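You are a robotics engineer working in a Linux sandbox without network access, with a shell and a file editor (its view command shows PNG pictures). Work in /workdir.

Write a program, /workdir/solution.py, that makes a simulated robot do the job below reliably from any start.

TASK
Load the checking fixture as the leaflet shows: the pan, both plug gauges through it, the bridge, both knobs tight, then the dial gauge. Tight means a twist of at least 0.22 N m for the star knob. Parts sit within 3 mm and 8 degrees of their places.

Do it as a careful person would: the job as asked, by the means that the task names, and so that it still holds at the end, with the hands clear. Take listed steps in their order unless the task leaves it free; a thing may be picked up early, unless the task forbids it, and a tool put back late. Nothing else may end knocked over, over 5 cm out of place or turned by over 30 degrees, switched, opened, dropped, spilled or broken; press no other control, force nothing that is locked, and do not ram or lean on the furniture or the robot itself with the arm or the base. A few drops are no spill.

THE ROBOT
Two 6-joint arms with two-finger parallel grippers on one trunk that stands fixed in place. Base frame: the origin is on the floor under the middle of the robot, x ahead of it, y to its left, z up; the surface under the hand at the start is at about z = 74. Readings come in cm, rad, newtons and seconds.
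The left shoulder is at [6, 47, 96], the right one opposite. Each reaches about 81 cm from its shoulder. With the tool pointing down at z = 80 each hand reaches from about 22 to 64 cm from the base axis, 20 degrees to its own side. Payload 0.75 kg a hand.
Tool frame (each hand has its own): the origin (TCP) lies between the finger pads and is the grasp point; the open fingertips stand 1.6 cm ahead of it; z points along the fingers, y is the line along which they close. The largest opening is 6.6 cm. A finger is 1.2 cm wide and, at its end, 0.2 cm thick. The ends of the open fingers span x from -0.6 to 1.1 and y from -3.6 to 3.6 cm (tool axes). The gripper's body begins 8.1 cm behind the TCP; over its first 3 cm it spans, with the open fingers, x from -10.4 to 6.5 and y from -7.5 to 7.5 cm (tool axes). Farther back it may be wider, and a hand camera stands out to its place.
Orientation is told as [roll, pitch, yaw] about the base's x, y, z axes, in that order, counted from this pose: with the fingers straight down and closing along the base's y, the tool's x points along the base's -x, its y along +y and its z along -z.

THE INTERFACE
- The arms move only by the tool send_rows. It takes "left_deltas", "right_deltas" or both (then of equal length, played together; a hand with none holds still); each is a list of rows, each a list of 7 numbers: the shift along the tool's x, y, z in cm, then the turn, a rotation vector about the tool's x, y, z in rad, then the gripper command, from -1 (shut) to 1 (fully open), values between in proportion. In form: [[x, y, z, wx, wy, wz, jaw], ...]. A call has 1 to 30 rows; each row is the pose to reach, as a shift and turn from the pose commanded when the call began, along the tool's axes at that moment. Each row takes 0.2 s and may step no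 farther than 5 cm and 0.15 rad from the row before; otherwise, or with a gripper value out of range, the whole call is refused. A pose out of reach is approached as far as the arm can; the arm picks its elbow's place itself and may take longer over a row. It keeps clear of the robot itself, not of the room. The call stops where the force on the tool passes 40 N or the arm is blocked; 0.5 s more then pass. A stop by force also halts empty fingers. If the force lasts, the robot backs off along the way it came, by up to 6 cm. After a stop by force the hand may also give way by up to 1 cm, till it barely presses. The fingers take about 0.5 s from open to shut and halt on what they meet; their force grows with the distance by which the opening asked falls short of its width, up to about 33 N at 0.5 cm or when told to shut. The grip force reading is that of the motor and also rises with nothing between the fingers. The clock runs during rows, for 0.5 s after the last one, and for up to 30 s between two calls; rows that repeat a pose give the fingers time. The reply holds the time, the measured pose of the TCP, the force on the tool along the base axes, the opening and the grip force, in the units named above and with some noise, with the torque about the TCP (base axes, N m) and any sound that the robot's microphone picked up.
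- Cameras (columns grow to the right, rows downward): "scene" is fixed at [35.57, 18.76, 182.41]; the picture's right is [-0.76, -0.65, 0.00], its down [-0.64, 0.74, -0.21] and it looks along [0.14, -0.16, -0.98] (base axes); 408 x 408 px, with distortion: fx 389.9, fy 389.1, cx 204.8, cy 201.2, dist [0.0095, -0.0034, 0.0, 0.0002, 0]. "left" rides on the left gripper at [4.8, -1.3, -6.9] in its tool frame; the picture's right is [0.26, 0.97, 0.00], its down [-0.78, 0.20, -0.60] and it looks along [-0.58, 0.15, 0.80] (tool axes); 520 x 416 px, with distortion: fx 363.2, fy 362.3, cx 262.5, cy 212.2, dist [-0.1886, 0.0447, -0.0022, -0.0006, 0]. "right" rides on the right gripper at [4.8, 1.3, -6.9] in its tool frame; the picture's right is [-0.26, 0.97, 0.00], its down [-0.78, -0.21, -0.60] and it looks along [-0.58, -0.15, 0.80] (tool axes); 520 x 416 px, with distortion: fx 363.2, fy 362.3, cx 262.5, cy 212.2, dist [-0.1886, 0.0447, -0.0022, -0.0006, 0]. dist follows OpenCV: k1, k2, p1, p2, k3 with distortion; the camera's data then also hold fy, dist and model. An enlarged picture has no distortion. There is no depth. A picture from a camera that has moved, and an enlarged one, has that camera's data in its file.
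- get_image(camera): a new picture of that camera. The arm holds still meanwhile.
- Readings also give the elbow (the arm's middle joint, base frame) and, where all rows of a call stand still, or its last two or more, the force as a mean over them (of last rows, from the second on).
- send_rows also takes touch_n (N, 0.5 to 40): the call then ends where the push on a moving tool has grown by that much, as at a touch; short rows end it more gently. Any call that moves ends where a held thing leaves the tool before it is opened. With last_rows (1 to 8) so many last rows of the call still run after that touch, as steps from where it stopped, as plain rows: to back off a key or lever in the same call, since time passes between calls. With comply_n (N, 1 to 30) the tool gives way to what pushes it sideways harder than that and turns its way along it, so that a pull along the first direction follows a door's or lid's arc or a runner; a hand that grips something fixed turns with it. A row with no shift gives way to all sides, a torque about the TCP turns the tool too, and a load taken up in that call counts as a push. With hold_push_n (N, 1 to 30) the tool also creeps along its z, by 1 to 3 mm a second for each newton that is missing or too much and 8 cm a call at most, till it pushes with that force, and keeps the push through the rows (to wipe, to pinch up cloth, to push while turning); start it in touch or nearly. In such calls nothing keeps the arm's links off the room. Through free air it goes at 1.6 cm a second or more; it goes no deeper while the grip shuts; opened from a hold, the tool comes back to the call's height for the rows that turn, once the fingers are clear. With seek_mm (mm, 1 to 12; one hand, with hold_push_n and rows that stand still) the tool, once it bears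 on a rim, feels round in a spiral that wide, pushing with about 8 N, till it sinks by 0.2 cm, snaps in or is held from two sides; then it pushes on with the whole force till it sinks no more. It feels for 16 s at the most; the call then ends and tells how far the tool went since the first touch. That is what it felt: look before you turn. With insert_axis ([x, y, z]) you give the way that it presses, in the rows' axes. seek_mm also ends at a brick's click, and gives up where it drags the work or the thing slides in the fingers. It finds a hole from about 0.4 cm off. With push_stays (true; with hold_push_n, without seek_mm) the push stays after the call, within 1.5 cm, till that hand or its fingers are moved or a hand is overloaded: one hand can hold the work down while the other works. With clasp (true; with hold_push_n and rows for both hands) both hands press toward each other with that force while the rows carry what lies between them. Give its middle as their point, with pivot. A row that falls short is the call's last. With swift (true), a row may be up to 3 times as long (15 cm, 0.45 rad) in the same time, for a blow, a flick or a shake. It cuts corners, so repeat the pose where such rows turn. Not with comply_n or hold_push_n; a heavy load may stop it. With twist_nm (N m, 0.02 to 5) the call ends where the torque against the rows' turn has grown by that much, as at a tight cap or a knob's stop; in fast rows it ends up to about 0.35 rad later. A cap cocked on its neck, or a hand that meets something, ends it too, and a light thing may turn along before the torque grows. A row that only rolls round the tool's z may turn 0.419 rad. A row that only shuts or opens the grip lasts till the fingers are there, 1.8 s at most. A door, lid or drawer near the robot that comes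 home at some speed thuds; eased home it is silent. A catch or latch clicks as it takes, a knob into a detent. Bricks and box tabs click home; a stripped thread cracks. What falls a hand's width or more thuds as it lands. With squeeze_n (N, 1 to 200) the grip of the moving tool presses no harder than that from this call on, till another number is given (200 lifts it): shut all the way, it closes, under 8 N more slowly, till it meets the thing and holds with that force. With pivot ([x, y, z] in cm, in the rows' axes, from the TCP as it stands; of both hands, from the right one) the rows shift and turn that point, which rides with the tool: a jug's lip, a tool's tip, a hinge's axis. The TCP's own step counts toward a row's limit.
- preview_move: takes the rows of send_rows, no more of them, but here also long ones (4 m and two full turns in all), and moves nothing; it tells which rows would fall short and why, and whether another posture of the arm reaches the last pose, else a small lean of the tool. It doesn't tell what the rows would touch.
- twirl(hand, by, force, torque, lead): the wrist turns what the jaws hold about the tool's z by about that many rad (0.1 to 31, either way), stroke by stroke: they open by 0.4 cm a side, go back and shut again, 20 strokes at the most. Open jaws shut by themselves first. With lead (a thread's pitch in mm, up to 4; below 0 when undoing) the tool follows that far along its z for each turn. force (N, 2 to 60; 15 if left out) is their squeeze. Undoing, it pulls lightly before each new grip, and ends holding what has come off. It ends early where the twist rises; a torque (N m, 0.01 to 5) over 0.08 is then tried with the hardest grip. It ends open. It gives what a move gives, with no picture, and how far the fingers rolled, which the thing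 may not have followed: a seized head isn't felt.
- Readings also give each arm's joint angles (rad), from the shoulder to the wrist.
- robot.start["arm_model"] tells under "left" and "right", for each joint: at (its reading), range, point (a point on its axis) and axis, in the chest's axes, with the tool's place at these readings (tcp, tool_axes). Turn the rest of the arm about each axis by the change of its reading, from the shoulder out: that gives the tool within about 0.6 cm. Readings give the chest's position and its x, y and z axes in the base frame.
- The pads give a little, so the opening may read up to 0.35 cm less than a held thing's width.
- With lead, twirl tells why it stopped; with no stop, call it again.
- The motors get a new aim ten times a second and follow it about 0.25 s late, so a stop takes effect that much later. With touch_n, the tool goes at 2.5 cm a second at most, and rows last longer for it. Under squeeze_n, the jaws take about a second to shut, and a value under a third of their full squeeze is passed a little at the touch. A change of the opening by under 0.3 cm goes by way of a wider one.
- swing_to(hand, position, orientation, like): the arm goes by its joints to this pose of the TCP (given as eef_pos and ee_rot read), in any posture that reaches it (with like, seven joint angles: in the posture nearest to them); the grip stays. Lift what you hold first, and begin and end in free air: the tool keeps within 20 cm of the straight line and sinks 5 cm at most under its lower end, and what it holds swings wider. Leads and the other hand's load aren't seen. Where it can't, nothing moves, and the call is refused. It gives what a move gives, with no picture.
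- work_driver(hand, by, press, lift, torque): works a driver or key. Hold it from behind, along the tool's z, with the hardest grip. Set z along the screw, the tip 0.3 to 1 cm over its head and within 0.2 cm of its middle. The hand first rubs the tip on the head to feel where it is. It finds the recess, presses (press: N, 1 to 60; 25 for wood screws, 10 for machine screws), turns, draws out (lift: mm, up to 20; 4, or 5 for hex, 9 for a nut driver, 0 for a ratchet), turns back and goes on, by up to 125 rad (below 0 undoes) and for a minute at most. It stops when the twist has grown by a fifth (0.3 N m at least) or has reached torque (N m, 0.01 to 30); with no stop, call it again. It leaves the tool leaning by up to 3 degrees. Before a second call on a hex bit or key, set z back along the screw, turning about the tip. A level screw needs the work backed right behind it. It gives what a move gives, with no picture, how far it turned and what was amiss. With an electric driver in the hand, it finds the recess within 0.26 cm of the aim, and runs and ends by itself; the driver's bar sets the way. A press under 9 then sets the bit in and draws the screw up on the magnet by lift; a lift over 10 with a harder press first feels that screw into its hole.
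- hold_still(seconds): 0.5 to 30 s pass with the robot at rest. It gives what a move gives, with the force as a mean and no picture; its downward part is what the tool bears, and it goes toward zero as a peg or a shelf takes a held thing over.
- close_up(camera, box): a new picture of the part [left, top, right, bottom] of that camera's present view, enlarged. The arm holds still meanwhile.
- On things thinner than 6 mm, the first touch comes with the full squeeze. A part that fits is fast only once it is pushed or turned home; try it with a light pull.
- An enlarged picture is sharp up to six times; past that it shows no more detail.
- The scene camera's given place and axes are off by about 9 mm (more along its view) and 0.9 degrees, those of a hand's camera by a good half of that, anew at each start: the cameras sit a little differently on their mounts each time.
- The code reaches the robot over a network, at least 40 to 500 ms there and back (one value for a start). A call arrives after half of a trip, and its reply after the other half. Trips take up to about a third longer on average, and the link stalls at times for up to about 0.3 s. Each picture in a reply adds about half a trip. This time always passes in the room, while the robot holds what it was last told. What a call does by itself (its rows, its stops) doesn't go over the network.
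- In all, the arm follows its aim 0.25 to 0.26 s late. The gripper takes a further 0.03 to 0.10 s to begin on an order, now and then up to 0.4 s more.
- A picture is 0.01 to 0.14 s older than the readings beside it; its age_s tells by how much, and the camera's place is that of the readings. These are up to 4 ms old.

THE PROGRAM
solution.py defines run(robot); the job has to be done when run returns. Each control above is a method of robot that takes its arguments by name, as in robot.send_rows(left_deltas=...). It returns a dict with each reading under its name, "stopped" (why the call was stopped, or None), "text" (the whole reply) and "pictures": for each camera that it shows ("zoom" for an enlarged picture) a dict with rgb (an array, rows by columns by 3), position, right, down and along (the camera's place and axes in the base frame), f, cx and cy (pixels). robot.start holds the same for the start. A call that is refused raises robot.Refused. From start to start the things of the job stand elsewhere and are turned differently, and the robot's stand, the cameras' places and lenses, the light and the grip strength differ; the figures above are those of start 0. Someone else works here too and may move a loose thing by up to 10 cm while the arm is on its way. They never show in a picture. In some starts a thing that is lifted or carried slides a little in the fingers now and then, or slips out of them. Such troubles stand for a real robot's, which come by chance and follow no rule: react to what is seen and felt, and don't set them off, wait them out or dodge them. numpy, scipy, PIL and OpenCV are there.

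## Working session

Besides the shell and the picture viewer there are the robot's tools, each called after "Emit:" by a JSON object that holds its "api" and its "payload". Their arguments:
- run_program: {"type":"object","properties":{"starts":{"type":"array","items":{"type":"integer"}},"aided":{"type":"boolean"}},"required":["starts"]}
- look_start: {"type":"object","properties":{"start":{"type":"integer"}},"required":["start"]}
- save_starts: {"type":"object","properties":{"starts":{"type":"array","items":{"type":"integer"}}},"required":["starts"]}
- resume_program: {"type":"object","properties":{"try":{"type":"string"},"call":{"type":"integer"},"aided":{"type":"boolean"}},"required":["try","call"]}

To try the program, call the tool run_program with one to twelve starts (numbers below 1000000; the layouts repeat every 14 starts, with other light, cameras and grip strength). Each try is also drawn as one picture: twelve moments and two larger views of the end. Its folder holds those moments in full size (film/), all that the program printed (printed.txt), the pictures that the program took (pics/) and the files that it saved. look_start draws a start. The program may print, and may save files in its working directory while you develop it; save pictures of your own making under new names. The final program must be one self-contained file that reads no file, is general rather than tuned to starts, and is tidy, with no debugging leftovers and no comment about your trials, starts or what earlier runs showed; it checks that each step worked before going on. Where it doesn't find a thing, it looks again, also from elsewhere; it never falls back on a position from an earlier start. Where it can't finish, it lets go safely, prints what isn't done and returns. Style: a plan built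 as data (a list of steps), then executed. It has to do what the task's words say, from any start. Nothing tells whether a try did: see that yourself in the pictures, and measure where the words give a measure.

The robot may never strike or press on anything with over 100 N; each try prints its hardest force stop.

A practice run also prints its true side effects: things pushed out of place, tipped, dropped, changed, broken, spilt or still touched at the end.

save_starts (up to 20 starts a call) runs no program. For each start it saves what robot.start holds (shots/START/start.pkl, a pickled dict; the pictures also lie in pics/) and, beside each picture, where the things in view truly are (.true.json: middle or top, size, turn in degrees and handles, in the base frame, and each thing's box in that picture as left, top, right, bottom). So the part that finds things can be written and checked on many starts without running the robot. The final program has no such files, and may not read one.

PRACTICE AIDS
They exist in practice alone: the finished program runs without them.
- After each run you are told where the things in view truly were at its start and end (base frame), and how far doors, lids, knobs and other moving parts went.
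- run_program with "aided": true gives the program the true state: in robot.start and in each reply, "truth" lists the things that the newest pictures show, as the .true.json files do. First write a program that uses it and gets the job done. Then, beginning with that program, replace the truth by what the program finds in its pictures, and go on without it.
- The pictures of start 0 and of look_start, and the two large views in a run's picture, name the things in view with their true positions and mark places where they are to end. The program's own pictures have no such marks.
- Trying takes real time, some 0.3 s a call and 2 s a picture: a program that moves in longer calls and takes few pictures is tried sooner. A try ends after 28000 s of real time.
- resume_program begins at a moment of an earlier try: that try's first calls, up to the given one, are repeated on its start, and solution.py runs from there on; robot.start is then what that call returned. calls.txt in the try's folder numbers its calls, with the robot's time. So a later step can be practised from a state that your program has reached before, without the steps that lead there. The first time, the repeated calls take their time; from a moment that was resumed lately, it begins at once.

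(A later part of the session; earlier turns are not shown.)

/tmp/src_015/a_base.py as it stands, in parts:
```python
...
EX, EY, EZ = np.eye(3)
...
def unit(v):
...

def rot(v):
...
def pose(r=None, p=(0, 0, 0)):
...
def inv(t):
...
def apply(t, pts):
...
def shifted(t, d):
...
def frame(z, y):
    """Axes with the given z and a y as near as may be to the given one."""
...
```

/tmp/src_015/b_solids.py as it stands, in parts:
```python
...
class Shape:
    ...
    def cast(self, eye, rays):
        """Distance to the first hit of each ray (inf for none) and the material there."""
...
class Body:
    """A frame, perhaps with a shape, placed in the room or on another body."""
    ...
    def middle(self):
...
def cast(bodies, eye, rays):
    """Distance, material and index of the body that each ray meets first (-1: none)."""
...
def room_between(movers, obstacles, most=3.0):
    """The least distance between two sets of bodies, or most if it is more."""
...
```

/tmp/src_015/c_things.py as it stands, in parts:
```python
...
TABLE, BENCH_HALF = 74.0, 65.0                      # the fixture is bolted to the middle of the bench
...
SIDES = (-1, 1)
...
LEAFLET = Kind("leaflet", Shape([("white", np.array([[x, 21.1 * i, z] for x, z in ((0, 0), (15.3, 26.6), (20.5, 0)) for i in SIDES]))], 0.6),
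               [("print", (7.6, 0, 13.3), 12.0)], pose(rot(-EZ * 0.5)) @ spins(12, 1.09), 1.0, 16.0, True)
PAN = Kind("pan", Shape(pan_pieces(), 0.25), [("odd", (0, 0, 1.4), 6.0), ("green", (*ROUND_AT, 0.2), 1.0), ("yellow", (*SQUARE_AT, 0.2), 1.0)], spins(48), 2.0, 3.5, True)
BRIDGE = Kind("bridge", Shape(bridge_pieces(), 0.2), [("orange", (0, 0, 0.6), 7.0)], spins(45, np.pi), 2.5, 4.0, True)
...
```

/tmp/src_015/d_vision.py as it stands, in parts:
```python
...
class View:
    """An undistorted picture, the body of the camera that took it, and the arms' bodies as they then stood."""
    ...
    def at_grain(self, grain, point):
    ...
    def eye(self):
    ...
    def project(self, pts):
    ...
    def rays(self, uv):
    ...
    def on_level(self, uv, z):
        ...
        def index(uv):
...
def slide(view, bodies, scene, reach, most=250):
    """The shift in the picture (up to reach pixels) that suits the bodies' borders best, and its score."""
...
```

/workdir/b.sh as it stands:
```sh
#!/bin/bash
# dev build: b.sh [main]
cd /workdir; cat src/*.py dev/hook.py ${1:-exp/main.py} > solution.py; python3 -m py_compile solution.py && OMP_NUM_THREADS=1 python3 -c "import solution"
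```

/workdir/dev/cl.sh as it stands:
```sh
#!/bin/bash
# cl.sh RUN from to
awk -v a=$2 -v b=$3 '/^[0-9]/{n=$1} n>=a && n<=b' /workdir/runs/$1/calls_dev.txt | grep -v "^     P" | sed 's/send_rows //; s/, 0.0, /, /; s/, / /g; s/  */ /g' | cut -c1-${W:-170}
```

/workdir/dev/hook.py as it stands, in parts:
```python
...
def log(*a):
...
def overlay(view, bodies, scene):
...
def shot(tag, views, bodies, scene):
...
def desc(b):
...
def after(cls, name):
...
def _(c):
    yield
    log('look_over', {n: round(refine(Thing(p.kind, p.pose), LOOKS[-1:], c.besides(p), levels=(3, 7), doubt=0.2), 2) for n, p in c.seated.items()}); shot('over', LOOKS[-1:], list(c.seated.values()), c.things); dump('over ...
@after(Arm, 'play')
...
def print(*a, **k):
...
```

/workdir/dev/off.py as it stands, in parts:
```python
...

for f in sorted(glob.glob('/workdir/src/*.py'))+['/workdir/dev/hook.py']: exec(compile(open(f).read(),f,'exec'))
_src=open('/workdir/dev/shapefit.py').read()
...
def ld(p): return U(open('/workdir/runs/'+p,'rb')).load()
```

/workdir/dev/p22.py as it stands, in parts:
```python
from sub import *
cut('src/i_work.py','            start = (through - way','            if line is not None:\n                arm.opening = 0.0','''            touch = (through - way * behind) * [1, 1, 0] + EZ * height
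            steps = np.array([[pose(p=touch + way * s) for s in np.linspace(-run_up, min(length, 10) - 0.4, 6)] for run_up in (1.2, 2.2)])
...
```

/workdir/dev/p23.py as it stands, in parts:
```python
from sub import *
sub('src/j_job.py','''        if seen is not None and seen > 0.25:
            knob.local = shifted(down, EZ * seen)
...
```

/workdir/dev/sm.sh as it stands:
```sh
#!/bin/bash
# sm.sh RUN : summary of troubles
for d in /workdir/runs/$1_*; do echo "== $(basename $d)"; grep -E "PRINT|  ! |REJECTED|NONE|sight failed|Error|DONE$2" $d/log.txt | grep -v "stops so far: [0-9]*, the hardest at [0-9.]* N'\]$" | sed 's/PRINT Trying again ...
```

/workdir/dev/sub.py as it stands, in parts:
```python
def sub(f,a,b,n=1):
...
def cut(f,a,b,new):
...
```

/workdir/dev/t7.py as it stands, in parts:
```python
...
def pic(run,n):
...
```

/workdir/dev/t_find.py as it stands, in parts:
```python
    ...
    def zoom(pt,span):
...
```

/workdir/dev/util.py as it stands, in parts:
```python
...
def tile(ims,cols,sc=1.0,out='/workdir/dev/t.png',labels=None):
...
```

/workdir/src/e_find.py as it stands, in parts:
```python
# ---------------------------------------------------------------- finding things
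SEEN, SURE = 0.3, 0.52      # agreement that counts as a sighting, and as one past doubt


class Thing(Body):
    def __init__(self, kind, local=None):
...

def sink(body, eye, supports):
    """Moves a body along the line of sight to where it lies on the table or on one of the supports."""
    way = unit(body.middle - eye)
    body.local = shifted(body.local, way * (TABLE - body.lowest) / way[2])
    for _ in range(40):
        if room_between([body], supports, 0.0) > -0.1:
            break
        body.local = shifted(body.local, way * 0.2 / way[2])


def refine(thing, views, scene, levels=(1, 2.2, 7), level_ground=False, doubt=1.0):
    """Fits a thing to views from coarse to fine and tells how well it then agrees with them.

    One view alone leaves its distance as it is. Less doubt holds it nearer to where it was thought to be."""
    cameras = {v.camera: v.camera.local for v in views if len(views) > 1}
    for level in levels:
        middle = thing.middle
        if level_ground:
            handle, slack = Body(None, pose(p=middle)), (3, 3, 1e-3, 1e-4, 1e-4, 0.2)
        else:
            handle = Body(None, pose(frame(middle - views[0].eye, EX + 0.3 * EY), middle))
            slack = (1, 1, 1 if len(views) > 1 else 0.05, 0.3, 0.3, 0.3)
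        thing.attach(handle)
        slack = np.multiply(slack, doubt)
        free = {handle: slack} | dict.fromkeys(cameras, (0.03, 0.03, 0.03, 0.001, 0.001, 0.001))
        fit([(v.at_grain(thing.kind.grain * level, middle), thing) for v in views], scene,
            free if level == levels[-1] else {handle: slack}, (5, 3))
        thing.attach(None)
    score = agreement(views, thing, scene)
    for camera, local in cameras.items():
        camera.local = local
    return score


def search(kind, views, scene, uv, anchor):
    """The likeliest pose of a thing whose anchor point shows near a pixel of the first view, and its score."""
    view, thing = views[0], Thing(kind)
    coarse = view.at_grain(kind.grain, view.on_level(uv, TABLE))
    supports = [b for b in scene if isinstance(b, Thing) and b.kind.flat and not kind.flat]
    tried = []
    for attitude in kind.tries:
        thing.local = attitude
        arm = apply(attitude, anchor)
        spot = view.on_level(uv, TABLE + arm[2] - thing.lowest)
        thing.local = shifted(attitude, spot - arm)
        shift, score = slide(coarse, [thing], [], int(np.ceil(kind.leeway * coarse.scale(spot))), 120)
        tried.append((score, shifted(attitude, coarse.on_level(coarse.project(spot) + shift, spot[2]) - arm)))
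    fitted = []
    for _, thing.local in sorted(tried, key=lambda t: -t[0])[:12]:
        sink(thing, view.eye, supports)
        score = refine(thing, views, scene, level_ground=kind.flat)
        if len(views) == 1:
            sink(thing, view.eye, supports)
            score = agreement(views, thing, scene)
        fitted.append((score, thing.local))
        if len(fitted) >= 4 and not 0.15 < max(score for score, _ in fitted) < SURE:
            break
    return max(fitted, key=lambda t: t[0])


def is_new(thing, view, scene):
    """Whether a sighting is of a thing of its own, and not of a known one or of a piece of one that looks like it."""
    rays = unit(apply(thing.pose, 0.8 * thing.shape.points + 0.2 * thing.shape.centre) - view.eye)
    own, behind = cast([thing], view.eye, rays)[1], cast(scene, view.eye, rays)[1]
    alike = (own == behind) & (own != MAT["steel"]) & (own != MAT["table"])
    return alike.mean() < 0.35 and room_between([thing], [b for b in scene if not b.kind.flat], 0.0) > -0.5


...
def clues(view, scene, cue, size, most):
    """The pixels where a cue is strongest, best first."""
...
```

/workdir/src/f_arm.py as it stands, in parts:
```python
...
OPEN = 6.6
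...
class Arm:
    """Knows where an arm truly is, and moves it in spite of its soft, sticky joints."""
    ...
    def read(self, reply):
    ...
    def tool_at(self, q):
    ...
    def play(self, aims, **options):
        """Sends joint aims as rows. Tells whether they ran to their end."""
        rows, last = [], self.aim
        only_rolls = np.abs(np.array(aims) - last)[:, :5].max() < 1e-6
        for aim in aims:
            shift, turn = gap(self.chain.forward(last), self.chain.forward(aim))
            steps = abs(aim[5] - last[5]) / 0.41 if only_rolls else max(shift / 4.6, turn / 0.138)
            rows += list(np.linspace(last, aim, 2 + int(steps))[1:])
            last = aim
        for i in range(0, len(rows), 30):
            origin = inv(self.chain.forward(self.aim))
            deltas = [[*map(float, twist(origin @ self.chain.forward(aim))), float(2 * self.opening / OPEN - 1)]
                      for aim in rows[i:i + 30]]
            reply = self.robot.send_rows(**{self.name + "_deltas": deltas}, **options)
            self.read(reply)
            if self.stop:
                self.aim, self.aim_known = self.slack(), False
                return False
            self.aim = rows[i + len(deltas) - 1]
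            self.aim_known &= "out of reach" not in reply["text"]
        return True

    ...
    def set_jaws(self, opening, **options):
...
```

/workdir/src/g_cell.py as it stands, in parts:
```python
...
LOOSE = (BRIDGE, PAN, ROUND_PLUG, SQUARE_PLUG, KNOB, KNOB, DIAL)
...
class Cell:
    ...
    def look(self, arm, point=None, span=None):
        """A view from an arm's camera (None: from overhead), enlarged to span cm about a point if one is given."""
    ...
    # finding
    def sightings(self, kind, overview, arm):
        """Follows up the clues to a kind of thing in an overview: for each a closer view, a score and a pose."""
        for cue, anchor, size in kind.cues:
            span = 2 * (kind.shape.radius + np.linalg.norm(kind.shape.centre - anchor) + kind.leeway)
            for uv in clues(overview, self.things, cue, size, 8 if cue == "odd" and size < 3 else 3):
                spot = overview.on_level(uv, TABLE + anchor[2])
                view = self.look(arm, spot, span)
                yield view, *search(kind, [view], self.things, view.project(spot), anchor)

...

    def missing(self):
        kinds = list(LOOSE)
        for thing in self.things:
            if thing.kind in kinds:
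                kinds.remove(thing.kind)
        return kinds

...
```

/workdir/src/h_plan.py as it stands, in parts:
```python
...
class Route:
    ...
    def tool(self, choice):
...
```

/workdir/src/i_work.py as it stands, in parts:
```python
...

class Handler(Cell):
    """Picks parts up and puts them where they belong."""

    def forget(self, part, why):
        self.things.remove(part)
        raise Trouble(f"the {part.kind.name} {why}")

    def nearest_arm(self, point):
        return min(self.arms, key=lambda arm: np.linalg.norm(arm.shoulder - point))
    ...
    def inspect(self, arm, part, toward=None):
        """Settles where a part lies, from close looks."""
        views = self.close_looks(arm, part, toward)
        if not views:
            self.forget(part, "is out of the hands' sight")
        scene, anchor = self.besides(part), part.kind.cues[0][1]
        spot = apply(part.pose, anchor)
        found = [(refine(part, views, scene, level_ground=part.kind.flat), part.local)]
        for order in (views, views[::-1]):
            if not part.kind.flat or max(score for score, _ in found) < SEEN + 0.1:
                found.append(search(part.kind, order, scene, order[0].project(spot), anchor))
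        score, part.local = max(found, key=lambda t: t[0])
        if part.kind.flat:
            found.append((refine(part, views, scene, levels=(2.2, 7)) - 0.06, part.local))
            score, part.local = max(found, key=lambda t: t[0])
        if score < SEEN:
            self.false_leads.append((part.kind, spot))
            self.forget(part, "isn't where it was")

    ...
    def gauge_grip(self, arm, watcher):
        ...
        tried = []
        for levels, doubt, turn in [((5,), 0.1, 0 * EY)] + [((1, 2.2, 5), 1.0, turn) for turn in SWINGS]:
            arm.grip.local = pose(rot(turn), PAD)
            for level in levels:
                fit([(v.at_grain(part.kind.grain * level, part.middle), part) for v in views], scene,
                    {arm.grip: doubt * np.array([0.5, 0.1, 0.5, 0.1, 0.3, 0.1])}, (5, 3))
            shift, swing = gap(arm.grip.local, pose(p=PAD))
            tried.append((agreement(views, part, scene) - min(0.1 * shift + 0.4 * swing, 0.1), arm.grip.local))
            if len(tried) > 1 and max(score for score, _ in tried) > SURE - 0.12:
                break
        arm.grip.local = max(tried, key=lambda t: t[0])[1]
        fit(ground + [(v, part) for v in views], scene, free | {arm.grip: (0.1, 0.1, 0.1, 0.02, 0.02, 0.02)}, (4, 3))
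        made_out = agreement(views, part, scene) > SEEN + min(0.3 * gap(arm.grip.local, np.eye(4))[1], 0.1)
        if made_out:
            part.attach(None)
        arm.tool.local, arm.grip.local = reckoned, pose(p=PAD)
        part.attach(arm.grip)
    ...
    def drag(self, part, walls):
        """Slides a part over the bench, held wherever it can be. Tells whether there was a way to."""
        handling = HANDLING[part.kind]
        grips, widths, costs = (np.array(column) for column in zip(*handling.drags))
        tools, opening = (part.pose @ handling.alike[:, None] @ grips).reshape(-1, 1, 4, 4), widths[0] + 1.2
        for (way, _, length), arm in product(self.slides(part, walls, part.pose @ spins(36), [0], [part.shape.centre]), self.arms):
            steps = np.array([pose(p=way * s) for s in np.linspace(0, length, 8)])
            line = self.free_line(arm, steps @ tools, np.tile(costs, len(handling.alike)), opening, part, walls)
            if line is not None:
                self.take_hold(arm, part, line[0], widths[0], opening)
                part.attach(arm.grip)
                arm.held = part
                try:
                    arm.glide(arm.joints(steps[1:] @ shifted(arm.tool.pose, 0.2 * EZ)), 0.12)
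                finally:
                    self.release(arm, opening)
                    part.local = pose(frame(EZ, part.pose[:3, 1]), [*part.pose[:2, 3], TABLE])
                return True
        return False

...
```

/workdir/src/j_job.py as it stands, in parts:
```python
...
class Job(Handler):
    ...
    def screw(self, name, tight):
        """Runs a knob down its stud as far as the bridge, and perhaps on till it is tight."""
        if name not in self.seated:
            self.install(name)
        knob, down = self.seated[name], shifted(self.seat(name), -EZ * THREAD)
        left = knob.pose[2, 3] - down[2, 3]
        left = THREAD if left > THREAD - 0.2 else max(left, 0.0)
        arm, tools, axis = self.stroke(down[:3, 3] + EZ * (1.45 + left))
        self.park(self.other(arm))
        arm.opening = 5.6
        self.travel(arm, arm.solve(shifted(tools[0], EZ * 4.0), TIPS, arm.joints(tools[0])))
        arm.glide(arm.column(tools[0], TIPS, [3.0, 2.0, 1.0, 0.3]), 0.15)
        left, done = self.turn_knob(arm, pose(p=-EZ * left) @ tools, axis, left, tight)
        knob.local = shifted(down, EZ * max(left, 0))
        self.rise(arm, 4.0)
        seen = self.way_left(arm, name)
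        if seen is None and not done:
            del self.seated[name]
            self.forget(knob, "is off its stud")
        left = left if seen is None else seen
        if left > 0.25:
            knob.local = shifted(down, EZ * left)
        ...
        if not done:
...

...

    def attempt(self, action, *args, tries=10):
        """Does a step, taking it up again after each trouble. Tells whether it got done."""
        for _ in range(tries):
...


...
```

View /workdir/dev/t.png

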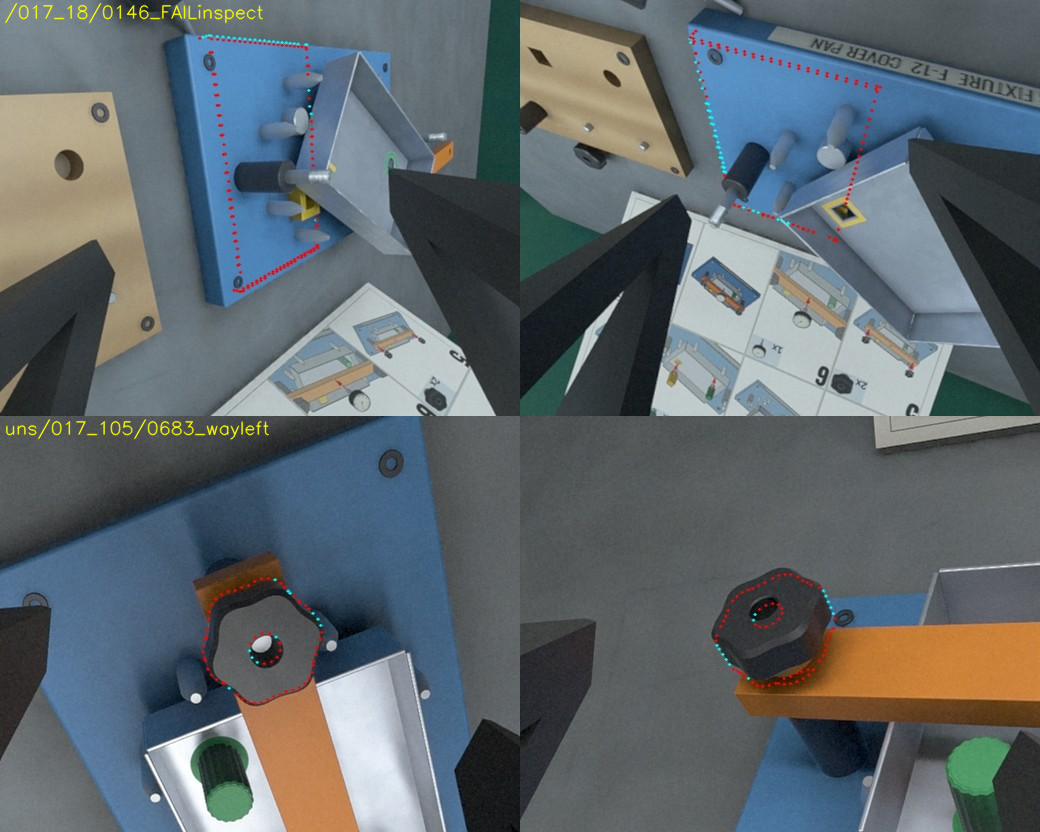

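```bash
cd /workdir && W=200 dev/cl.sh 017_start105 621 644 | sed 's/T\[[^]]*\]//' | cut -c1-150
```

```text
621 1154.3 left n11 p[52.04 9.8 84.79] F[-1.6 1.6 2.1]  w5.58 g0.0 q[0.67 0.934 0.784 0.028 1.332 2.588]
 moved [ 0. 3.68 0. -0.31 -1.54 0.28] miss [ 0.03 -0.23 0.31 0.02 -0.57 -0.01] lag [-0.07 0.21 0.85 0.08 -0.3 -0.14]
622 1155.5 left n2 p[51.98 9.84 84.5] F[-5.5 4.3 0.9]  w5.58 g0.0 q[0.67 0.935 0.791 0.028 1.325 2.588]
 urged [ 0. 0.22 0. -0.11 0.21 0.06] went [ 0.01 0.07 0.43 0. -0.38 -0.02] lag [-0.07 0.1 1.22 0. -0.8 -0.15]
623 1156.6 left n2 p[51.94 9.82 84.22] F[-1.2 1.7 -2.1]  w5.58 g0.0 q[0.67 0.939 0.792 0.03 1.323 2.588]
 moved [0. 0. 0. 0. 0. 0.] miss [-0. 0.25 0.05 0.13 -0.13 0.02] lag [-0.08 1.71 0.84 0.02 -0.33 -0.05]
624 1157.9 left n2 p[51.95 9.84 84.36] F[-7.5 6.4 -0.8]  w3.29 g33.1 q[0.67 0.937 0.791 0.03 1.325 2.588]
625 1161.6 left n15 p[52.04 9.94 84.45] F[-8.9 7.5 -1.4]  w3.29 g32.3 q[0.668 0.937 0.787 0.028 1.328 -2.641]
626 1162.7 left n2 p[52.07 9.94 84.37] F[5.5 -4.5 0.3]  w3.29 g32.7 q[0.668 0.937 0.791 0.028 1.325 -2.648]
 moved [0. 0. 0. 0. 0. 0.] miss [-0.01 -0.01 0.17 -0. -0.22 -0.41] lag [-0.09 1.65 1.01 -0.01 -0.53 -0.46]
627 1164.1 left n2 p[52.17 9.87 84.55] F[8.8 -7.2 1.2]  w5.6 g0.0 q[0.668 0.937 0.785 0.028 1.323 -2.639]
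628 1167.6 left n14 p[52.01 9.96 84.36] F[4.1 -2.8 -2.0]  w5.6 g0.0 q[0.668 0.935 0.792 0.028 1.325 2.583]
629 1168.7 left n2 p[51.98 9.97 84.29] F[12.0 -9.5 -0.7]  w5.6 g0.1 q[0.668 0.935 0.796 0.028 1.323 2.583]
 moved [0. 0. 0. 0. 0. 0.] miss [ 0.01 -0.03 0.2 -0.01 -0.12 0. ] lag [-0.08 1.62 1.17 -0.02 -0.61 -0.38]
630 1170.0 left n2 p[51.91 9.99 84.37] F[-6.0 4.0 0.1]  w3.29 g33.3 q[0.668 0.935 0.794 0.028 1.326 2.588]
631 1173.7 left n15 p[51.84 9.98 84.43] F[3.2 -2.2 0.1]  w3.29 g32.7 q[0.67 0.935 0.792 0.028 1.332 -2.641]
632 1174.8 left n2 p[51.84 9.98 84.44] F[-3.4 3.2 -3.7]  w3.29 g32.8 q[0.668 0.935 0.792 0.03 1.332 -2.644]
 moved [0. 0. 0. 0. 0. 0.] miss [-0.04 -0.01 0. 0.1 0.02 -0.19] lag [-0.12 1.62 1.13 0.09 -0.56 -0.56]
633 1176.1 left n2 p[51.84 10.09 84.44] F[0.4 -0.2 -1.4]  w5.6 g0.0 q[0.668 0.934 0.792 0.026 1.337 -2.634]
634 1179.7 left n14 p[51.85 9.98 84.48] F[-4.5 2.7 -1.5]  w5.6 g0.2 q[0.668 0.934 0.792 0.031 1.333 2.58]
635 1180.8 left n2 p[51.96 9.88 84.51] F[-4.3 3.5 1.2]  w5.6 g0.1 q[0.668 0.934 0.0 0.792 0.031 1.325 2.59]
 urged [ 0. 0.18 0. -0.04 -0.5 0.37] went [ 0.01 -0.02 0.01 -0. -0.45 0.58] lag [-0.1 0.21 1.14 0.1 -0.51 -0.32]
636 1182.0 left n2 p[51.95 9.88 84.48] F[-3.0 1.8 1.5]  w5.6 g0.1 q[0.668 0.934 0.0 0.792 0.031 1.325 2.59]
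 urged [ 0. 0.33 0. -0.07 -0.05 -0.19] went [-0. 0.02 0.01 0.02 0. -0. ] lag [-0.12 0.11 1.14 0.16 -0.51 -0.34]
637 1183.1 left n2 p[51.94 9.89 84.38] F[-2.4 1.9 1.3]  w5.6 g0.0 q[0.668 0.935 0.794 0.031 1.325 2.59]
 urged [ 0. 0.45 0. -0.09 -0.07 -0.19] went [-0. 0.05 0.07 -0. -0.05 -0. ] lag [-0.12 0.01 1.21 0.16 -0.55 -0.34]
638 1184.2 left n2 p[51.98 9.85 84.55] F[10.2 -7.4 0.6]  w5.6 g0.0 q[0.668 0.935 0.787 0.031 1.33 2.599]
 moved [0. 0. 0. 0. 0. 0.] miss [ 0.01 0.03 -0.38 -0.01 0.3 0.51] lag [-0.1 1.65 0.75 0.05 -0.26 -0.02]
639 1185.3 left n2 p[51.93 9.88 84.41] F[-2.8 2.2 1.3]  w5.6 g0.1 q[0.668 0.937 0.789 0.031 1.328 2.59]
 urged [ 0. 0.35 0. -0.1 -0.01 -0.68] went [ 0. 0.08 0.13 0. -0.08 -0.5 ] lag [-0.1 0.16 0.96 0.16 -0.39 0.06]
640 1186.4 left n2 p[52.01 9.84 84.71] F[1.4 -0.2 -0.3]  w5.6 g0.1 q[0.668 0.937 0.778 0.031 1.339 2.59]
 moved [0. 0. 0. 0. 0. 0.] miss [-0.01 0.03 -0.66 -0.01 0.59 -0.03] lag [-0.12 1.68 0.17 0.04 0.26 -0.15]
641 1187.5 left n2 p[51.88 9.94 83.92] F[-6.4 5.1 0.6]  w5.6 g0.0 q[0.67 0.953 0.773 0.031 1.344 2.59]
 urged [ 0. 0.45 0. -0.07 -0. -0.17] went [ 0.01 0.91 -0.29 0. 0.28 0.02] lag [-0.11 0.93 0.01 0.12 0.43 0.05]
642 1188.6 left n2 p[51.85 9.95 83.93] F[-7.1 5.7 -1.7]  w5.6 g0.0 q[0.67 0.953 0.773 0.031 1.346 2.59]
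 moved [0. 0. 0. 0. 0. 0.] miss [ 0.01 -0.01 -0.01 -0.02 0.1 0.01] lag [-0.1 1.67 0.29 0.02 0.25 -0.14]
643 1189.9 left n2 p[51.93 10.0 83.95] F[-9.4 7.7 0.4]  w3.29 g32.8 q[0.668 0.953 0.771 0.03 1.344 2.592]
644 1193.6 left n15 p[51.94 9.9 83.75] F[0.1 -0.6 -0.8]  w3.28 g33.0 q[0.668 0.949 0.785 0.033 1.326 -2.634]
```

```bash
cd /workdir && PYTHONPATH=dev python3 - <<'E'
from sub import *
F='src/e_find.py'
sub(F,"# agreement that counts as a sighting, and as one past doubt\n","""# agreement that counts as a sighting, and as one past doubt
LIKELY = (SEEN + SURE) / 2
LEANS = [np.eye(4)] + [pose(rot(turn * side)) for turn in (0.25 * EX, 0.45 * EY) for side in SIDES]    # of a propped flat part
""")
cut(F,"def sink(body","def refine(",'''def overlaps(body, others, depth):
    """Whether a body reaches deeper than that into others, or through a thin wall of theirs."""
    spokes = apply(body.pose, body.shape.points[::3]) - body.middle
    through = cast(others, body.middle, unit(spokes))[0] < np.linalg.norm(spokes, axis=1) - 3 * depth
    return through.mean() > 0.05 or room_between([body], others, 0.0) < -depth


def sink(body, eye, supports):
    """Moves a body along the line of sight to where it lies on the table or on one of the supports."""
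    way = unit(body.middle - eye)
    body.local = shifted(body.local, way * (TABLE - body.lowest) / way[2])
    for _ in range(45):
        if not overlaps(body, supports, 0.1):
            break
        body.local = shifted(body.local, way * 0.2 / way[2])


''')
cut(F,"def search(kind","        shift, score = slide(coarse",'''def search(kind, views, scene, uv, anchor, propped=False):
    """The score and the likeliest pose of a thing whose anchor point shows near a pixel of the first view.

    A flat thing is taken to lie on the table, unless it is to be propped on others."""
    view, thing, on_table = views[0], Thing(kind), kind.flat and not propped
    coarse, ray = view.at_grain(kind.grain, view.on_level(uv, TABLE)), view.rays([uv])
    supports = [b for b in scene if b.kind.flat and b.kind is not LEAFLET and not on_table]
    ground = max(TABLE, view.eye[2] + ray[0, 2] * cast(supports, view.eye, ray)[0][0]) + propped
    tried = []
    for attitude in [turn @ lean for turn in kind.tries for lean in LEANS] if propped else kind.tries:
        thing.local = attitude
        arm = apply(attitude, anchor)
        spot = view.on_level(uv, ground + arm[2] - thing.lowest)
        thing.local = shifted(attitude, spot - arm)
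''')
sub(F,"score = refine(thing, views, scene, level_ground=kind.flat)","score = refine(thing, views, scene, level_ground=on_table)")
sub(F,"room_between([thing], [b for b in scene if not b.kind.flat], 0.0) > -0.5","room_between([thing], [b for b in scene if b.kind is not LEAFLET], 0.0) > -0.6")
F='src/g_cell.py'
cut(F,"    def sightings(self","    def missing(",'''    def sightings(self, kind, overview, arm, propped=False):
        """Follows up the clues to a kind of thing in an overview: for each a closer view, a score and a pose."""
        for cue, anchor, size in kind.cues:
            span = 2 * (kind.shape.radius + np.linalg.norm(kind.shape.centre - anchor) + kind.leeway)
            for uv in clues(overview, self.things, cue, size, 8 if cue == "odd" and size < 3 else 3):
                spot = overview.on_level(uv, TABLE + anchor[2])
                view = self.look(arm, spot, span)
                yield view, *search(kind, [view], self.things, view.project(spot), anchor, propped)

    def find(self, kind, overview, arm=None):
        """Takes note of the best sighting of a kind of thing that an overview leads to. Tells whether there is one."""
        best, found = SEEN, []
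        for propped in (False, True) if kind in (PAN, BRIDGE) else (False,):
            for view, score, place in self.sightings(kind, overview, arm, propped) if best < LIKELY else ():
                thing = Thing(kind, place)
                score -= 0.1 * sum(k is kind and np.linalg.norm(spot - thing.middle) < 3 for k, spot in self.false_leads)
                if score > best and is_new(thing, view, self.things):
                    best, found = score, [thing]
                if best > SURE:
                    break
        self.things += found
        return bool(found)

''')
F='src/i_work.py'
cut(F,"        for order in (views, views[::-1]):","        if score < SEEN:\n            self.false",'''        for propped, order in product((False, True) if part.kind.flat else (False,), (views, views[::-1])):
            if not part.kind.flat or max(score for score, _ in found) < LIKELY:
                found.append(search(part.kind, order, scene, order[0].project(spot), anchor, propped))
        score, part.local = max(found, key=lambda t: t[0])
        if part.kind.flat and room_between([part], scene, 0.6) < 0.6:
            found.append((refine(part, views, scene, levels=(2.2, 7)) - 0.06, part.local))
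            score, part.local = max(found, key=lambda t: t[0])
        elif part.kind.flat:
            part.local = laid_flat(part)
            score = refine(part, views, scene, levels=(2.2, 7), level_ground=True)
''')
sub(F,"part.local = pose(frame(EZ, part.pose[:3, 1]), [*part.pose[:2, 3], TABLE])","part.local = laid_flat(part)")
sub(F,"class Handler(Cell):",'''def laid_flat(body):
    return pose(frame(EZ, body.pose[:3, 1]), [*body.middle[:2], TABLE])


class Handler(Cell):''')
sub(F,"> SURE - 0.12","> LIKELY")
F='src/j_job.py'
sub(F,"if left > 0.25:","if left > (0.2 if tight else 0.1):")
sub(F,"tries=10","tries=14")
E
cat > t9.py <<'E'
E
cat > dev/t9.py <<'E'
from t7 import *
run='017_start18'; d='/workdir/runs/'+run
c,looks,a=ld(run+'/dbg/0146_inspect.pkl'); c.things.remove(a[1]); c.false_leads=[]
calls=[l.split() for l in open(d+'/calls.txt')]
ns=sorted([os.path.basename(f)[:-4] for f in glob.glob(d+'/pics/*zoom.png')],key=lambda s:int(s.split('_')[0]))
idx=[l for l in open(d+'/calls.txt') if 'close_up' in l]; print(idx[0],len(idx),len(ns))
num={int(l.split()[0].strip(':')):n for l,n in zip(idx,ns)}
def V(i):
    p=pic(run,num[i]); return View(p['rgb'],p['f'],(p['cx']-.5,p['cy']-.5),Body(parent=c.overhead),c.lenses['scene']['tint'])
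ims=[]
ks=[i for i in num if 128<=i<=136]; ov=V(ks[0]); j=1
for cue,anchor,size in PAN.cues:
    for uv in clues(ov,c.things,cue,size,3):
        v=V(ks[j]); j+=1; spot=ov.on_level(uv,TABLE+anchor[2]); t0=time.time()
        sc,t=search(PAN,[v],c.things,v.project(spot),anchor,True); th=Thing(PAN,t); print(cue,spot,round(sc,2),desc(th),is_new(th,v,c.things),round(time.time()-t0,1)); ims.append(overlay(v,[th],c.things))
tile(ims,3,0.8)
E
rm t9.py; cd dev; OMP_NUM_THREADS=1 python3 t9.py
```

```text
5 11.9 s close_up
 523 523
odd [52.48  4.06 75.4 ] 0.64 pan [53.56  0.96 79.39] tilt 6.9 True 2.1
green [55.75  5.87 74.2 ] 0.64 pan [53.51  1.   79.48] tilt 7.1 True 1.4
yellow [57.4  37.46 74.2 ] 0.05 pan [59.79 33.4  78.17] tilt 12.2 True 1.2
yellow [58.   32.12 74.2 ] 0.08 pan [60.4  24.86 78.3 ] tilt 34.5 True 1.3
yellow [58.63 26.66 74.2 ] 0.09 pan [53.67 32.16 80.87] tilt 48.4 True 1.3
```

View /workdir/dev/t.png

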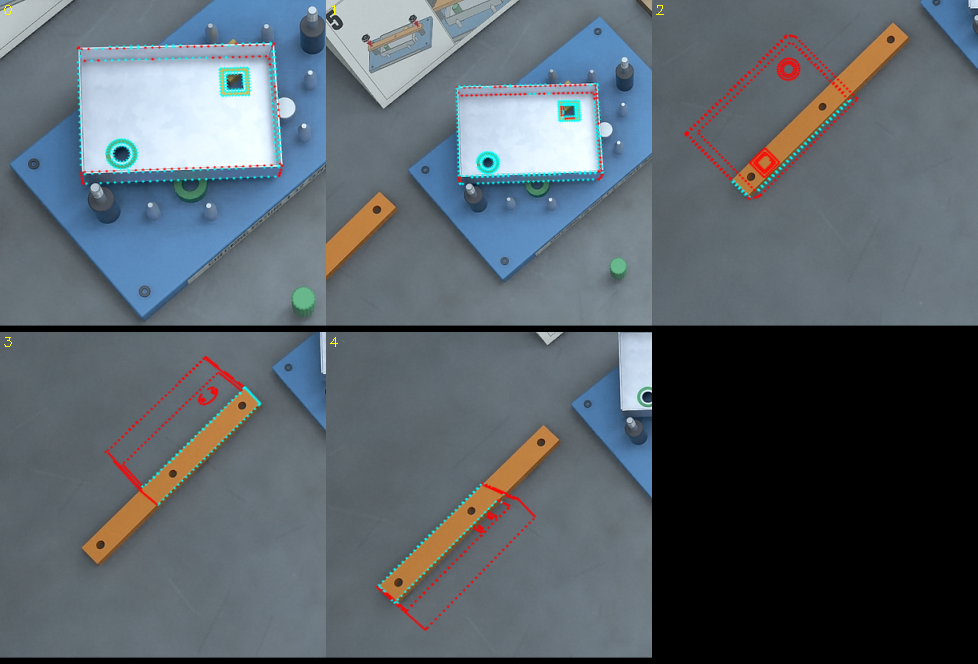

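```bash
cd /workdir && cat > exp/drop.py <<'E'
DROP={}
_follow=Arm.follow
def follow(arm,path):
    part=arm.held
    if part is not None and len(path)>9 and DROP.get(part.kind,0)>0:
        end=arm.tool_at(path[-1]); job=DROP['job']
        if np.abs((end[:3,3]-job.fixture.middle)[:2]/[9,15]).max()<1 and np.linalg.norm((end-arm.tool.pose)[:2,3])>8:
            DROP[part.kind]-=1; rng=DROP['rng']
            if rng.random()<0.4:
                k=int(len(path)*rng.uniform(0.62,1.0))
                if not _follow(arm,path[:k]): return False
                log('PRINT INJECT drop',desc(part),apply(inv(job.fixture.pose),part.middle))
                arm.set_jaws(min(arm.width+2.5,OPEN)); arm.set_jaws(0.0); return False
    return _follow(arm,path)
Arm.follow=follow
@after(Job,'find_fixture')
def _(job):
    yield
    DROP.update({k:LOOSE.count(k) for k in LOOSE},job=job,rng=np.random.default_rng(int(abs(job.overhead.local[0,3])*1000)))
E
cat exp/main.py >> exp/drop.py; python3 - <<'E'
s=open('/workdir/dev/hook.py').read()
i=s.index("    log('look_over', {"); j=s.index("shot('over'",i)
s=s[:i]+"    "+s[j:]
open('/workdir/dev/hook.py','w').write(s)
E
./b.sh exp/drop.py
```

```text
(no output)
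```

Emit:
{"api": "run_program", "payload": {"starts": [112,113,114,115,118,120,121,122,123,125], "aided": true}}

```text
start 112: the program ran to its end; ended at 554 s after 300 calls; force stops 1, the hardest at 40 N; side effects: none; picture: runs/018_start112/film.png
truly, at the start (base frame, cm): cover pan middle [38.1, 19.7, 75.4], turned 51.0 degrees; round plug gauge middle [38.4, -17.1, 76.2], turned -150.0 degrees; square plug gauge middle [71.6, -21.3, 76.2], turned -119.0 degrees; clamp bridge middle [62.3, 34.4, 74.6], turned 80.0 degrees; dial gauge middle [59.0, -28.4, 77.7], turned 121.0 degrees; star knob middle [48.2, -31.8, 75.0], turned -22.0 degrees; star knob middle [48.8, -17.2, 75.0], turned -9.0 degrees
truly, at the end (base frame, cm): cover pan middle [57.0, 3.9, 78.6], turned -90.0 degrees; round plug gauge middle [54.2, 8.5, 78.4], turned -86.0 degrees; square plug gauge middle [64.1, -1.1, 76.8], turned -61.0 degrees; clamp bridge middle [62.3, 34.4, 74.6], turned 80.0 degrees; dial gauge middle [59.0, -28.4, 77.7], turned 121.0 degrees; star knob middle [48.2, -31.8, 75.0], turned -22.0 degrees; star knob middle [48.8, -17.2, 75.0], turned -9.0 degrees
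NOT DONE put the square plug gauge through the pan

start 113: the program ran to its end; ended at 2817 s after 2079 calls; force stops 0; side effects: none; picture: runs/018_start113/film.png
truly, at the start (base frame, cm): cover pan middle [45.4, 20.8, 75.4], turned -18.0 degrees; round plug gauge middle [40.7, 4.5, 76.2], turned -67.0 degrees; square plug gauge middle [55.7, -16.0, 76.2], turned 92.0 degrees; clamp bridge middle [55.2, 34.4, 74.6], turned -162.0 degrees; dial gauge middle [43.9, -18.1, 75.3], turned -105.0 degrees; star knob middle [43.1, -29.1, 75.0], turned 146.0 degrees; star knob middle [52.5, -27.4, 76.6], turned -158.0 degrees
truly, at the end (base frame, cm): cover pan middle [52.0, -1.0, 78.7], turned -91.0 degrees; round plug gauge middle [49.2, 3.5, 78.4], turned 54.0 degrees; square plug gauge middle [54.8, -5.5, 78.5], turned 0.0 degrees; clamp bridge middle [52.0, -1.0, 80.7], turned 90.0 degrees; dial gauge middle [50.4, -0.1, 81.5], turned -87.0 degrees; star knob middle [52.0, 9.6, 82.1], turned 51.0 degrees; star knob middle [52.0, -11.6, 82.4], turned 141.0 degrees
NOT DONE stand the dial gauge in the bridge

start 114: the program ran to its end; ended at 708 s after 397 calls; force stops 0; side effects: none; picture: runs/018_start114/film.png
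truly, at the start (base frame, cm): cover pan middle [36.1, 15.0, 75.4], turned 77.0 degrees; round plug gauge middle [43.2, -28.3, 76.2], turned -104.0 degrees; square plug gauge middle [38.9, -34.8, 76.2], turned -29.0 degrees; clamp bridge middle [61.0, 29.8, 74.6], turned 7.0 degrees; dial gauge middle [56.0, -24.8, 76.1], turned -41.0 degrees; star knob middle [51.2, -33.7, 76.6], turned 4.0 degrees; star knob middle [61.4, -41.7, 75.6], turned 94.0 degrees
truly, at the end (base frame, cm): cover pan middle [52.0, -6.0, 78.6], turned -90.0 degrees; round plug gauge middle [49.2, -1.5, 78.4], turned -47.0 degrees; square plug gauge middle [54.8, -10.5, 78.4], turned -176.0 degrees; clamp bridge middle [25.9, 5.7, 74.6], turned -92.0 degrees; dial gauge middle [56.0, -24.8, 76.1], turned -41.0 degrees; star knob middle [51.2, -33.7, 76.6], turned 4.0 degrees; star knob middle [61.4, -41.7, 75.6], turned 94.0 degrees
NOT DONE lay the bridge over the studs

start 115: the program ran to its end; ended at 1998 s after 967 calls; force stops 2, the hardest at 40 N; side effects: none; picture: runs/018_start115/film.png
truly, at the start (base frame, cm): cover pan middle [37.3, 26.8, 75.4], turned 137.0 degrees; round plug gauge middle [63.1, -28.0, 76.2], turned 139.0 degrees; square plug gauge middle [34.5, -34.6, 76.2], turned -139.0 degrees; clamp bridge middle [45.7, 13.8, 74.6], turned -177.0 degrees; dial gauge middle [45.3, -20.9, 76.3], turned -162.0 degrees; star knob middle [63.0, -43.5, 75.0], turned 54.0 degrees; star knob middle [50.4, -35.4, 76.6], turned 90.0 degrees
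truly, at the end (base frame, cm): cover pan middle [52.0, -6.0, 78.6], turned -90.0 degrees; round plug gauge middle [49.2, -1.5, 78.4], turned 148.0 degrees; square plug gauge middle [54.8, -10.5, 78.4], turned 90.0 degrees; clamp bridge middle [52.0, -6.0, 80.6], turned 90.0 degrees; dial gauge middle [52.0, -6.0, 80.4], turned 151.0 degrees; star knob middle [52.0, 4.6, 82.2], turned 60.0 degrees; star knob middle [52.0, -16.6, 82.2], turned -162.0 degrees
ALL DONE

start 118: the program ran to its end; ended at 1682 s after 966 calls; force stops 0; side effects: none; picture: runs/018_start118/film.png
truly, at the start (base frame, cm): cover pan middle [44.1, 24.8, 75.4], turned 85.0 degrees; round plug gauge middle [34.1, -26.4, 76.2], turned -8.0 degrees; square plug gauge middle [38.0, -13.9, 76.2], turned -46.0 degrees; clamp bridge middle [59.3, 33.8, 74.6], turned -105.0 degrees; dial gauge middle [59.4, -27.3, 76.1], turned 75.0 degrees; star knob middle [66.4, -32.3, 75.0], turned -87.0 degrees; star knob middle [68.2, -20.0, 75.0], turned -88.0 degrees
truly, at the end (base frame, cm): cover pan middle [52.0, -1.0, 78.6], turned -90.0 degrees; round plug gauge middle [49.2, 3.5, 78.4], turned -136.0 degrees; square plug gauge middle [54.8, -5.5, 78.4], turned 90.0 degrees; clamp bridge middle [52.0, -1.0, 80.6], turned 90.0 degrees; dial gauge middle [52.0, -1.0, 80.4], turned -123.0 degrees; star knob middle [52.0, -11.6, 82.2], turned -140.0 degrees; star knob middle [52.0, 9.6, 82.2], turned 105.0 degrees
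ALL DONE

start 120: the program ran to its end; ended at 728 s after 332 calls; force stops 0; side effects: none; picture: runs/018_start120/film.png
truly, at the start (base frame, cm): cover pan middle [44.3, 31.7, 75.4], turned 100.0 degrees; round plug gauge middle [47.3, -16.2, 76.2], turned -116.0 degrees; square plug gauge middle [64.2, -30.0, 76.2], turned 85.0 degrees; clamp bridge middle [63.7, 38.2, 74.6], turned -39.0 degrees; dial gauge middle [37.6, -31.2, 75.3], turned -171.0 degrees; star knob middle [62.3, -21.9, 75.0], turned -42.0 degrees; star knob middle [51.3, -32.1, 76.6], turned -155.0 degrees
truly, at the end (base frame, cm): cover pan middle [52.0, -1.0, 78.6], turned -90.0 degrees; round plug gauge middle [49.2, 3.5, 78.4], turned -77.0 degrees; square plug gauge middle [62.3, -6.8, 74.8], turned -39.0 degrees; clamp bridge middle [63.7, 38.2, 74.6], turned -39.0 degrees; dial gauge middle [37.6, -31.2, 75.3], turned -171.0 degrees; star knob middle [62.3, -21.9, 75.0], turned -42.0 degrees; star knob middle [51.3, -32.1, 76.6], turned -155.0 degrees
NOT DONE put the square plug gauge through the pan

start 121: the program ran to its end; ended at 3856 s after 3824 calls; force stops 0; side effects: none; picture: runs/018_start121/film.png
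truly, at the start (base frame, cm): cover pan middle [42.8, 24.4, 75.4], turned 73.0 degrees; round plug gauge middle [35.7, 2.1, 76.2], turned -125.0 degrees; square plug gauge middle [65.8, -29.8, 76.2], turned 75.0 degrees; clamp bridge middle [61.9, 36.3, 74.6], turned -86.0 degrees; dial gauge middle [38.2, -6.9, 77.0], turned -109.0 degrees; star knob middle [64.5, 9.9, 75.0], turned -102.0 degrees; star knob middle [46.9, -40.4, 75.2], turned -73.0 degrees
truly, at the end (base frame, cm): cover pan middle [52.0, -1.0, 78.6], turned 89.0 degrees; round plug gauge middle [54.8, -5.5, 78.4], turned -60.0 degrees; square plug gauge middle [52.7, 27.0, 76.2], turned 89.0 degrees; clamp bridge middle [61.9, 36.3, 74.6], turned -86.0 degrees; dial gauge middle [38.2, -6.9, 77.0], turned -109.0 degrees; star knob middle [64.5, 9.9, 75.0], turned -102.0 degrees; star knob middle [46.9, -40.4, 75.2], turned -73.0 degrees
NOT DONE put the square plug gauge through the pan

start 122: the program ran to its end; ended at 1682 s after 961 calls; force stops 3, the hardest at 40 N; side effects: none; picture: runs/018_start122/film.png
truly, at the start (base frame, cm): cover pan middle [34.5, 30.0, 75.4], turned 57.0 degrees; round plug gauge middle [36.2, -27.9, 76.2], turned -164.0 degrees; square plug gauge middle [50.3, -18.4, 76.2], turned 149.0 degrees; clamp bridge middle [65.4, 28.5, 74.6], turned -35.0 degrees; dial gauge middle [64.8, -32.6, 75.3], turned -114.0 degrees; star knob middle [61.6, -18.7, 75.0], turned -6.0 degrees; star knob middle [39.7, -18.5, 75.0], turned 89.0 degrees
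truly, at the end (base frame, cm): cover pan middle [52.0, -1.0, 78.6], turned -90.0 degrees; round plug gauge middle [49.2, 3.5, 78.4], turned -87.0 degrees; square plug gauge middle [54.8, -5.5, 78.4], turned -1.0 degrees; clamp bridge middle [52.0, -1.1, 80.6], turned -90.0 degrees; dial gauge middle [52.1, -1.1, 80.4], turned 145.0 degrees; star knob middle [52.0, -11.6, 82.2], turned -80.0 degrees; star knob middle [52.0, 9.6, 82.2], turned 133.0 degrees
ALL DONE

start 123: the program ran to its end; ended at 1463 s after 826 calls; force stops 0; side effects: none; picture: runs/018_start123/film.png
truly, at the start (base frame, cm): cover pan middle [37.3, 15.4, 75.4], turned -4.0 degrees; round plug gauge middle [38.9, -21.0, 76.2], turned 65.0 degrees; square plug gauge middle [64.2, -23.7, 76.2], turned 2.0 degrees; clamp bridge middle [42.7, -3.5, 74.6], turned 9.0 degrees; dial gauge middle [45.7, -43.7, 76.1], turned -91.0 degrees; star knob middle [48.2, -53.6, 76.6], turned 90.0 degrees; star knob middle [41.2, -33.4, 75.0], turned -148.0 degrees
truly, at the end (base frame, cm): cover pan middle [52.0, -21.0, 78.6], turned -90.0 degrees; round plug gauge middle [49.2, -16.5, 78.4], turned -144.0 degrees; square plug gauge middle [54.8, -25.5, 78.4], turned 0.0 degrees; clamp bridge middle [52.0, -21.0, 80.6], turned 90.0 degrees; dial gauge middle [52.0, -21.0, 80.4], turned 37.0 degrees; star knob middle [52.0, -10.4, 82.2], turned -99.0 degrees; star knob middle [52.0, -31.6, 82.2], turned 135.0 degrees
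ALL DONE

start 125: the program ran to its end; ended at 1558 s after 877 calls; force stops 0; side effects: none; picture: runs/018_start125/film.png
truly, at the start (base frame, cm): cover pan middle [43.8, 27.4, 75.4], turned 112.0 degrees; round plug gauge middle [47.2, 8.8, 76.2], turned 146.0 degrees; square plug gauge middle [41.5, -5.4, 76.2], turned 8.0 degrees; clamp bridge middle [64.3, 39.9, 74.6], turned 59.0 degrees; dial gauge middle [58.4, -35.0, 76.1], turned -117.0 degrees; star knob middle [59.7, -24.0, 76.6], turned -73.0 degrees; star knob middle [68.7, -32.8, 75.0], turned -87.0 degrees
truly, at the end (base frame, cm): cover pan middle [57.0, 4.0, 78.6], turned -90.0 degrees; round plug gauge middle [54.2, 8.5, 78.4], turned 174.0 degrees; square plug gauge middle [59.8, -0.5, 78.4], turned 0.0 degrees; clamp bridge middle [57.1, 3.9, 80.6], turned -90.0 degrees; dial gauge middle [57.1, 4.0, 80.4], turned 169.0 degrees; star knob middle [57.0, 14.6, 82.2], turned 58.0 degrees; star knob middle [57.0, -6.6, 82.2], turned -176.0 degrees
ALL DONE
```

```bash
cd /workdir; sed -i 's/|NONE|/|/' dev/sm.sh; W=125 H=13 dev/sm.sh 018 | grep -v "was stopped on its way" | sed 's/PRINT //; s/send_rows //'
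```

```text
== 018_start112
[208 363s] INJECT drop square [63.12 -3.9  86.11] tilt 3.7 [ 6.14 -8.1  12.1 ]
[231 427s]   ! stopped in row 8 (right hand): the force on the tool passed its limit at 40 N (the readings are from
[242 442s] there is no way to take the square plug gauge
   x12
[300 554s] NOT DONE put the square plug gauge through the pan
== 018_start113
[201 344s] gauge S square [ 54.25 -17.07  80.48] tilt 0.4 score 0.37 change REJECTED
[249 420s] the bridge has moved
[271 472s] INJECT drop bridge [56.03  6.49 96.02] tilt 39.8 [ 5.14  8.32 22.02]
[272 474s]   ! None ['heard: thud']
[476 784s] the left knob isn't down on the bridge yet
[684 1141s] INJECT drop dial g [50.14 -4.14 89.05] tilt 11.7 [-0.75 -2.31 15.05]
[790 1274s] can't find the dial gauge
   x3
[1030 1558s] the dial gauge isn't where it was
[1147 1697s] can't find the dial gauge
   x9
== 018_start114
[206 369s] INJECT drop square [ 55.74 -10.12  86.52] tilt 4.2 [ 3.24 -4.16 12.52]
[340 565s] the bridge has moved
[346 574s] there is no way to take the bridge
   x13
[397 708s] NOT DONE lay the bridge over the studs
== 018_start115
[86 206s] INJECT drop pan [50.99 -0.04 88.68] tilt 20.3 [-0.4   6.05 14.68]
[232 457s] INJECT drop square [ 54.65 -10.64  87.25] tilt 5.3 [ 3.27 -4.55 13.25]
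[410 818s] INJECT drop bridge [48.82 -4.05 86.87] tilt 1.7 [-2.56  2.04 12.87]
[490 962s] INJECT drop star k [54.1  -4.82 87.62] tilt 20.3 [ 2.71  1.27 13.62]
[712 1506s]   ! stopped in row 8 (right hand): the force on the tool passed its limit at 40 N (the readings are fro
[714 1510s]   ! stopped in row 5 (right hand): the force on the tool passed its limit at 40 N (the readings are fro
[967 1997s] ALL DONE
== 018_start118
[342 587s] INJECT drop star k [43.6   4.2  83.45] tilt 0.7 [-8.56  5.66  9.45]
[835 1480s] INJECT drop dial g [ 58.23 -14.43  90.48] tilt 20.5 [  6.09 -12.95  16.48]
[836 1482s]   ! None ['heard: thud']
[966 1682s] ALL DONE
== 018_start120
[82 174s]   ! stopped in row 8 (left hand): the held thing left the tool
[264 431s] INJECT drop square [ 58.9  -11.29  86.73] tilt 4.8 [  7.42 -10.04  12.73]
[265 432s]   ! None ['heard: thud']
[281 464s] there is no way to take the square plug gauge
   x13
[332 728s] NOT DONE put the square plug gauge through the pan
== 018_start121
[112 216s] gauge S pan [43.28 26.29 79.49] tilt 0.9 score 0.27 change REJECTED
[238 382s] gauge S square [ 67.45 -27.76  80.74] tilt 0.7 score 0.24 change REJECTED
[493 637s] the square plug gauge won't go in
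   x7
[2024 2111s] gauge S square [53.23 29.14 79.45] tilt 0.2 score 0.27 change REJECTED
[2267 2354s] the square plug gauge won't go in
   x6
[3517 3529s] gauge S square [53.09 29.06 79.26] tilt 0.7 score 0.21 change REJECTED
[3799 3810s] the square plug gauge won't go in
[3824 3856s] NOT DONE put the square plug gauge through the pan
== 018_start122
[87 175s] INJECT drop pan [51.74 -0.1  87.86] tilt 9.5 [-0.19  0.61 13.86]
[241 394s] INJECT drop square [54.52 -8.9  90.  ] tilt 8.3 [ 2.48 -8.22 16.  ]
[351 598s] the bridge has moved
[627 1021s] INJECT drop star k [ 52.07 -11.32  87.04] tilt 1.8 [ -0.   -10.61  13.04]
[781 1321s] INJECT drop dial g [53.61 -2.56 90.12] tilt 8.5 [ 1.65 -1.87 16.12]
[782 1322s]   ! None ['heard: thud']
[802 1397s]   ! stopped in row 6 (right hand): the held thing left the tool
[833 1480s]   ! stopped in row 6 (right hand): the held thing left the tool
== 018_start123
[31 44s] sight failed left
[185 338s] INJECT drop round  [ 46.33 -16.14  87.07] tilt 7.3 [-4.84  4.22 13.07]
[705 1272s] INJECT drop dial g [ 51.47 -27.74  89.83] tilt 6.4 [ 0.46 -7.31 15.83]
[826 1463s] ALL DONE
== 018_start125
[87 177s]   ! stopped in row 8 (left hand): the held thing left the tool
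[271 433s] gauge S bridge [65.4  39.51 78.31] tilt 1.5 score 0.27 change REJECTED
[456 758s] the left knob isn't down on the bridge yet
[503 855s] INJECT drop star k [ 63.86 -16.74  84.06] tilt 0.1 [  5.98 -20.23  10.06]
[824 1485s] gauge S dial g [ 59.06 -35.57  80.97] tilt 49.0 score 0.30 change REJECTED
[877 1558s] ALL DONE
```

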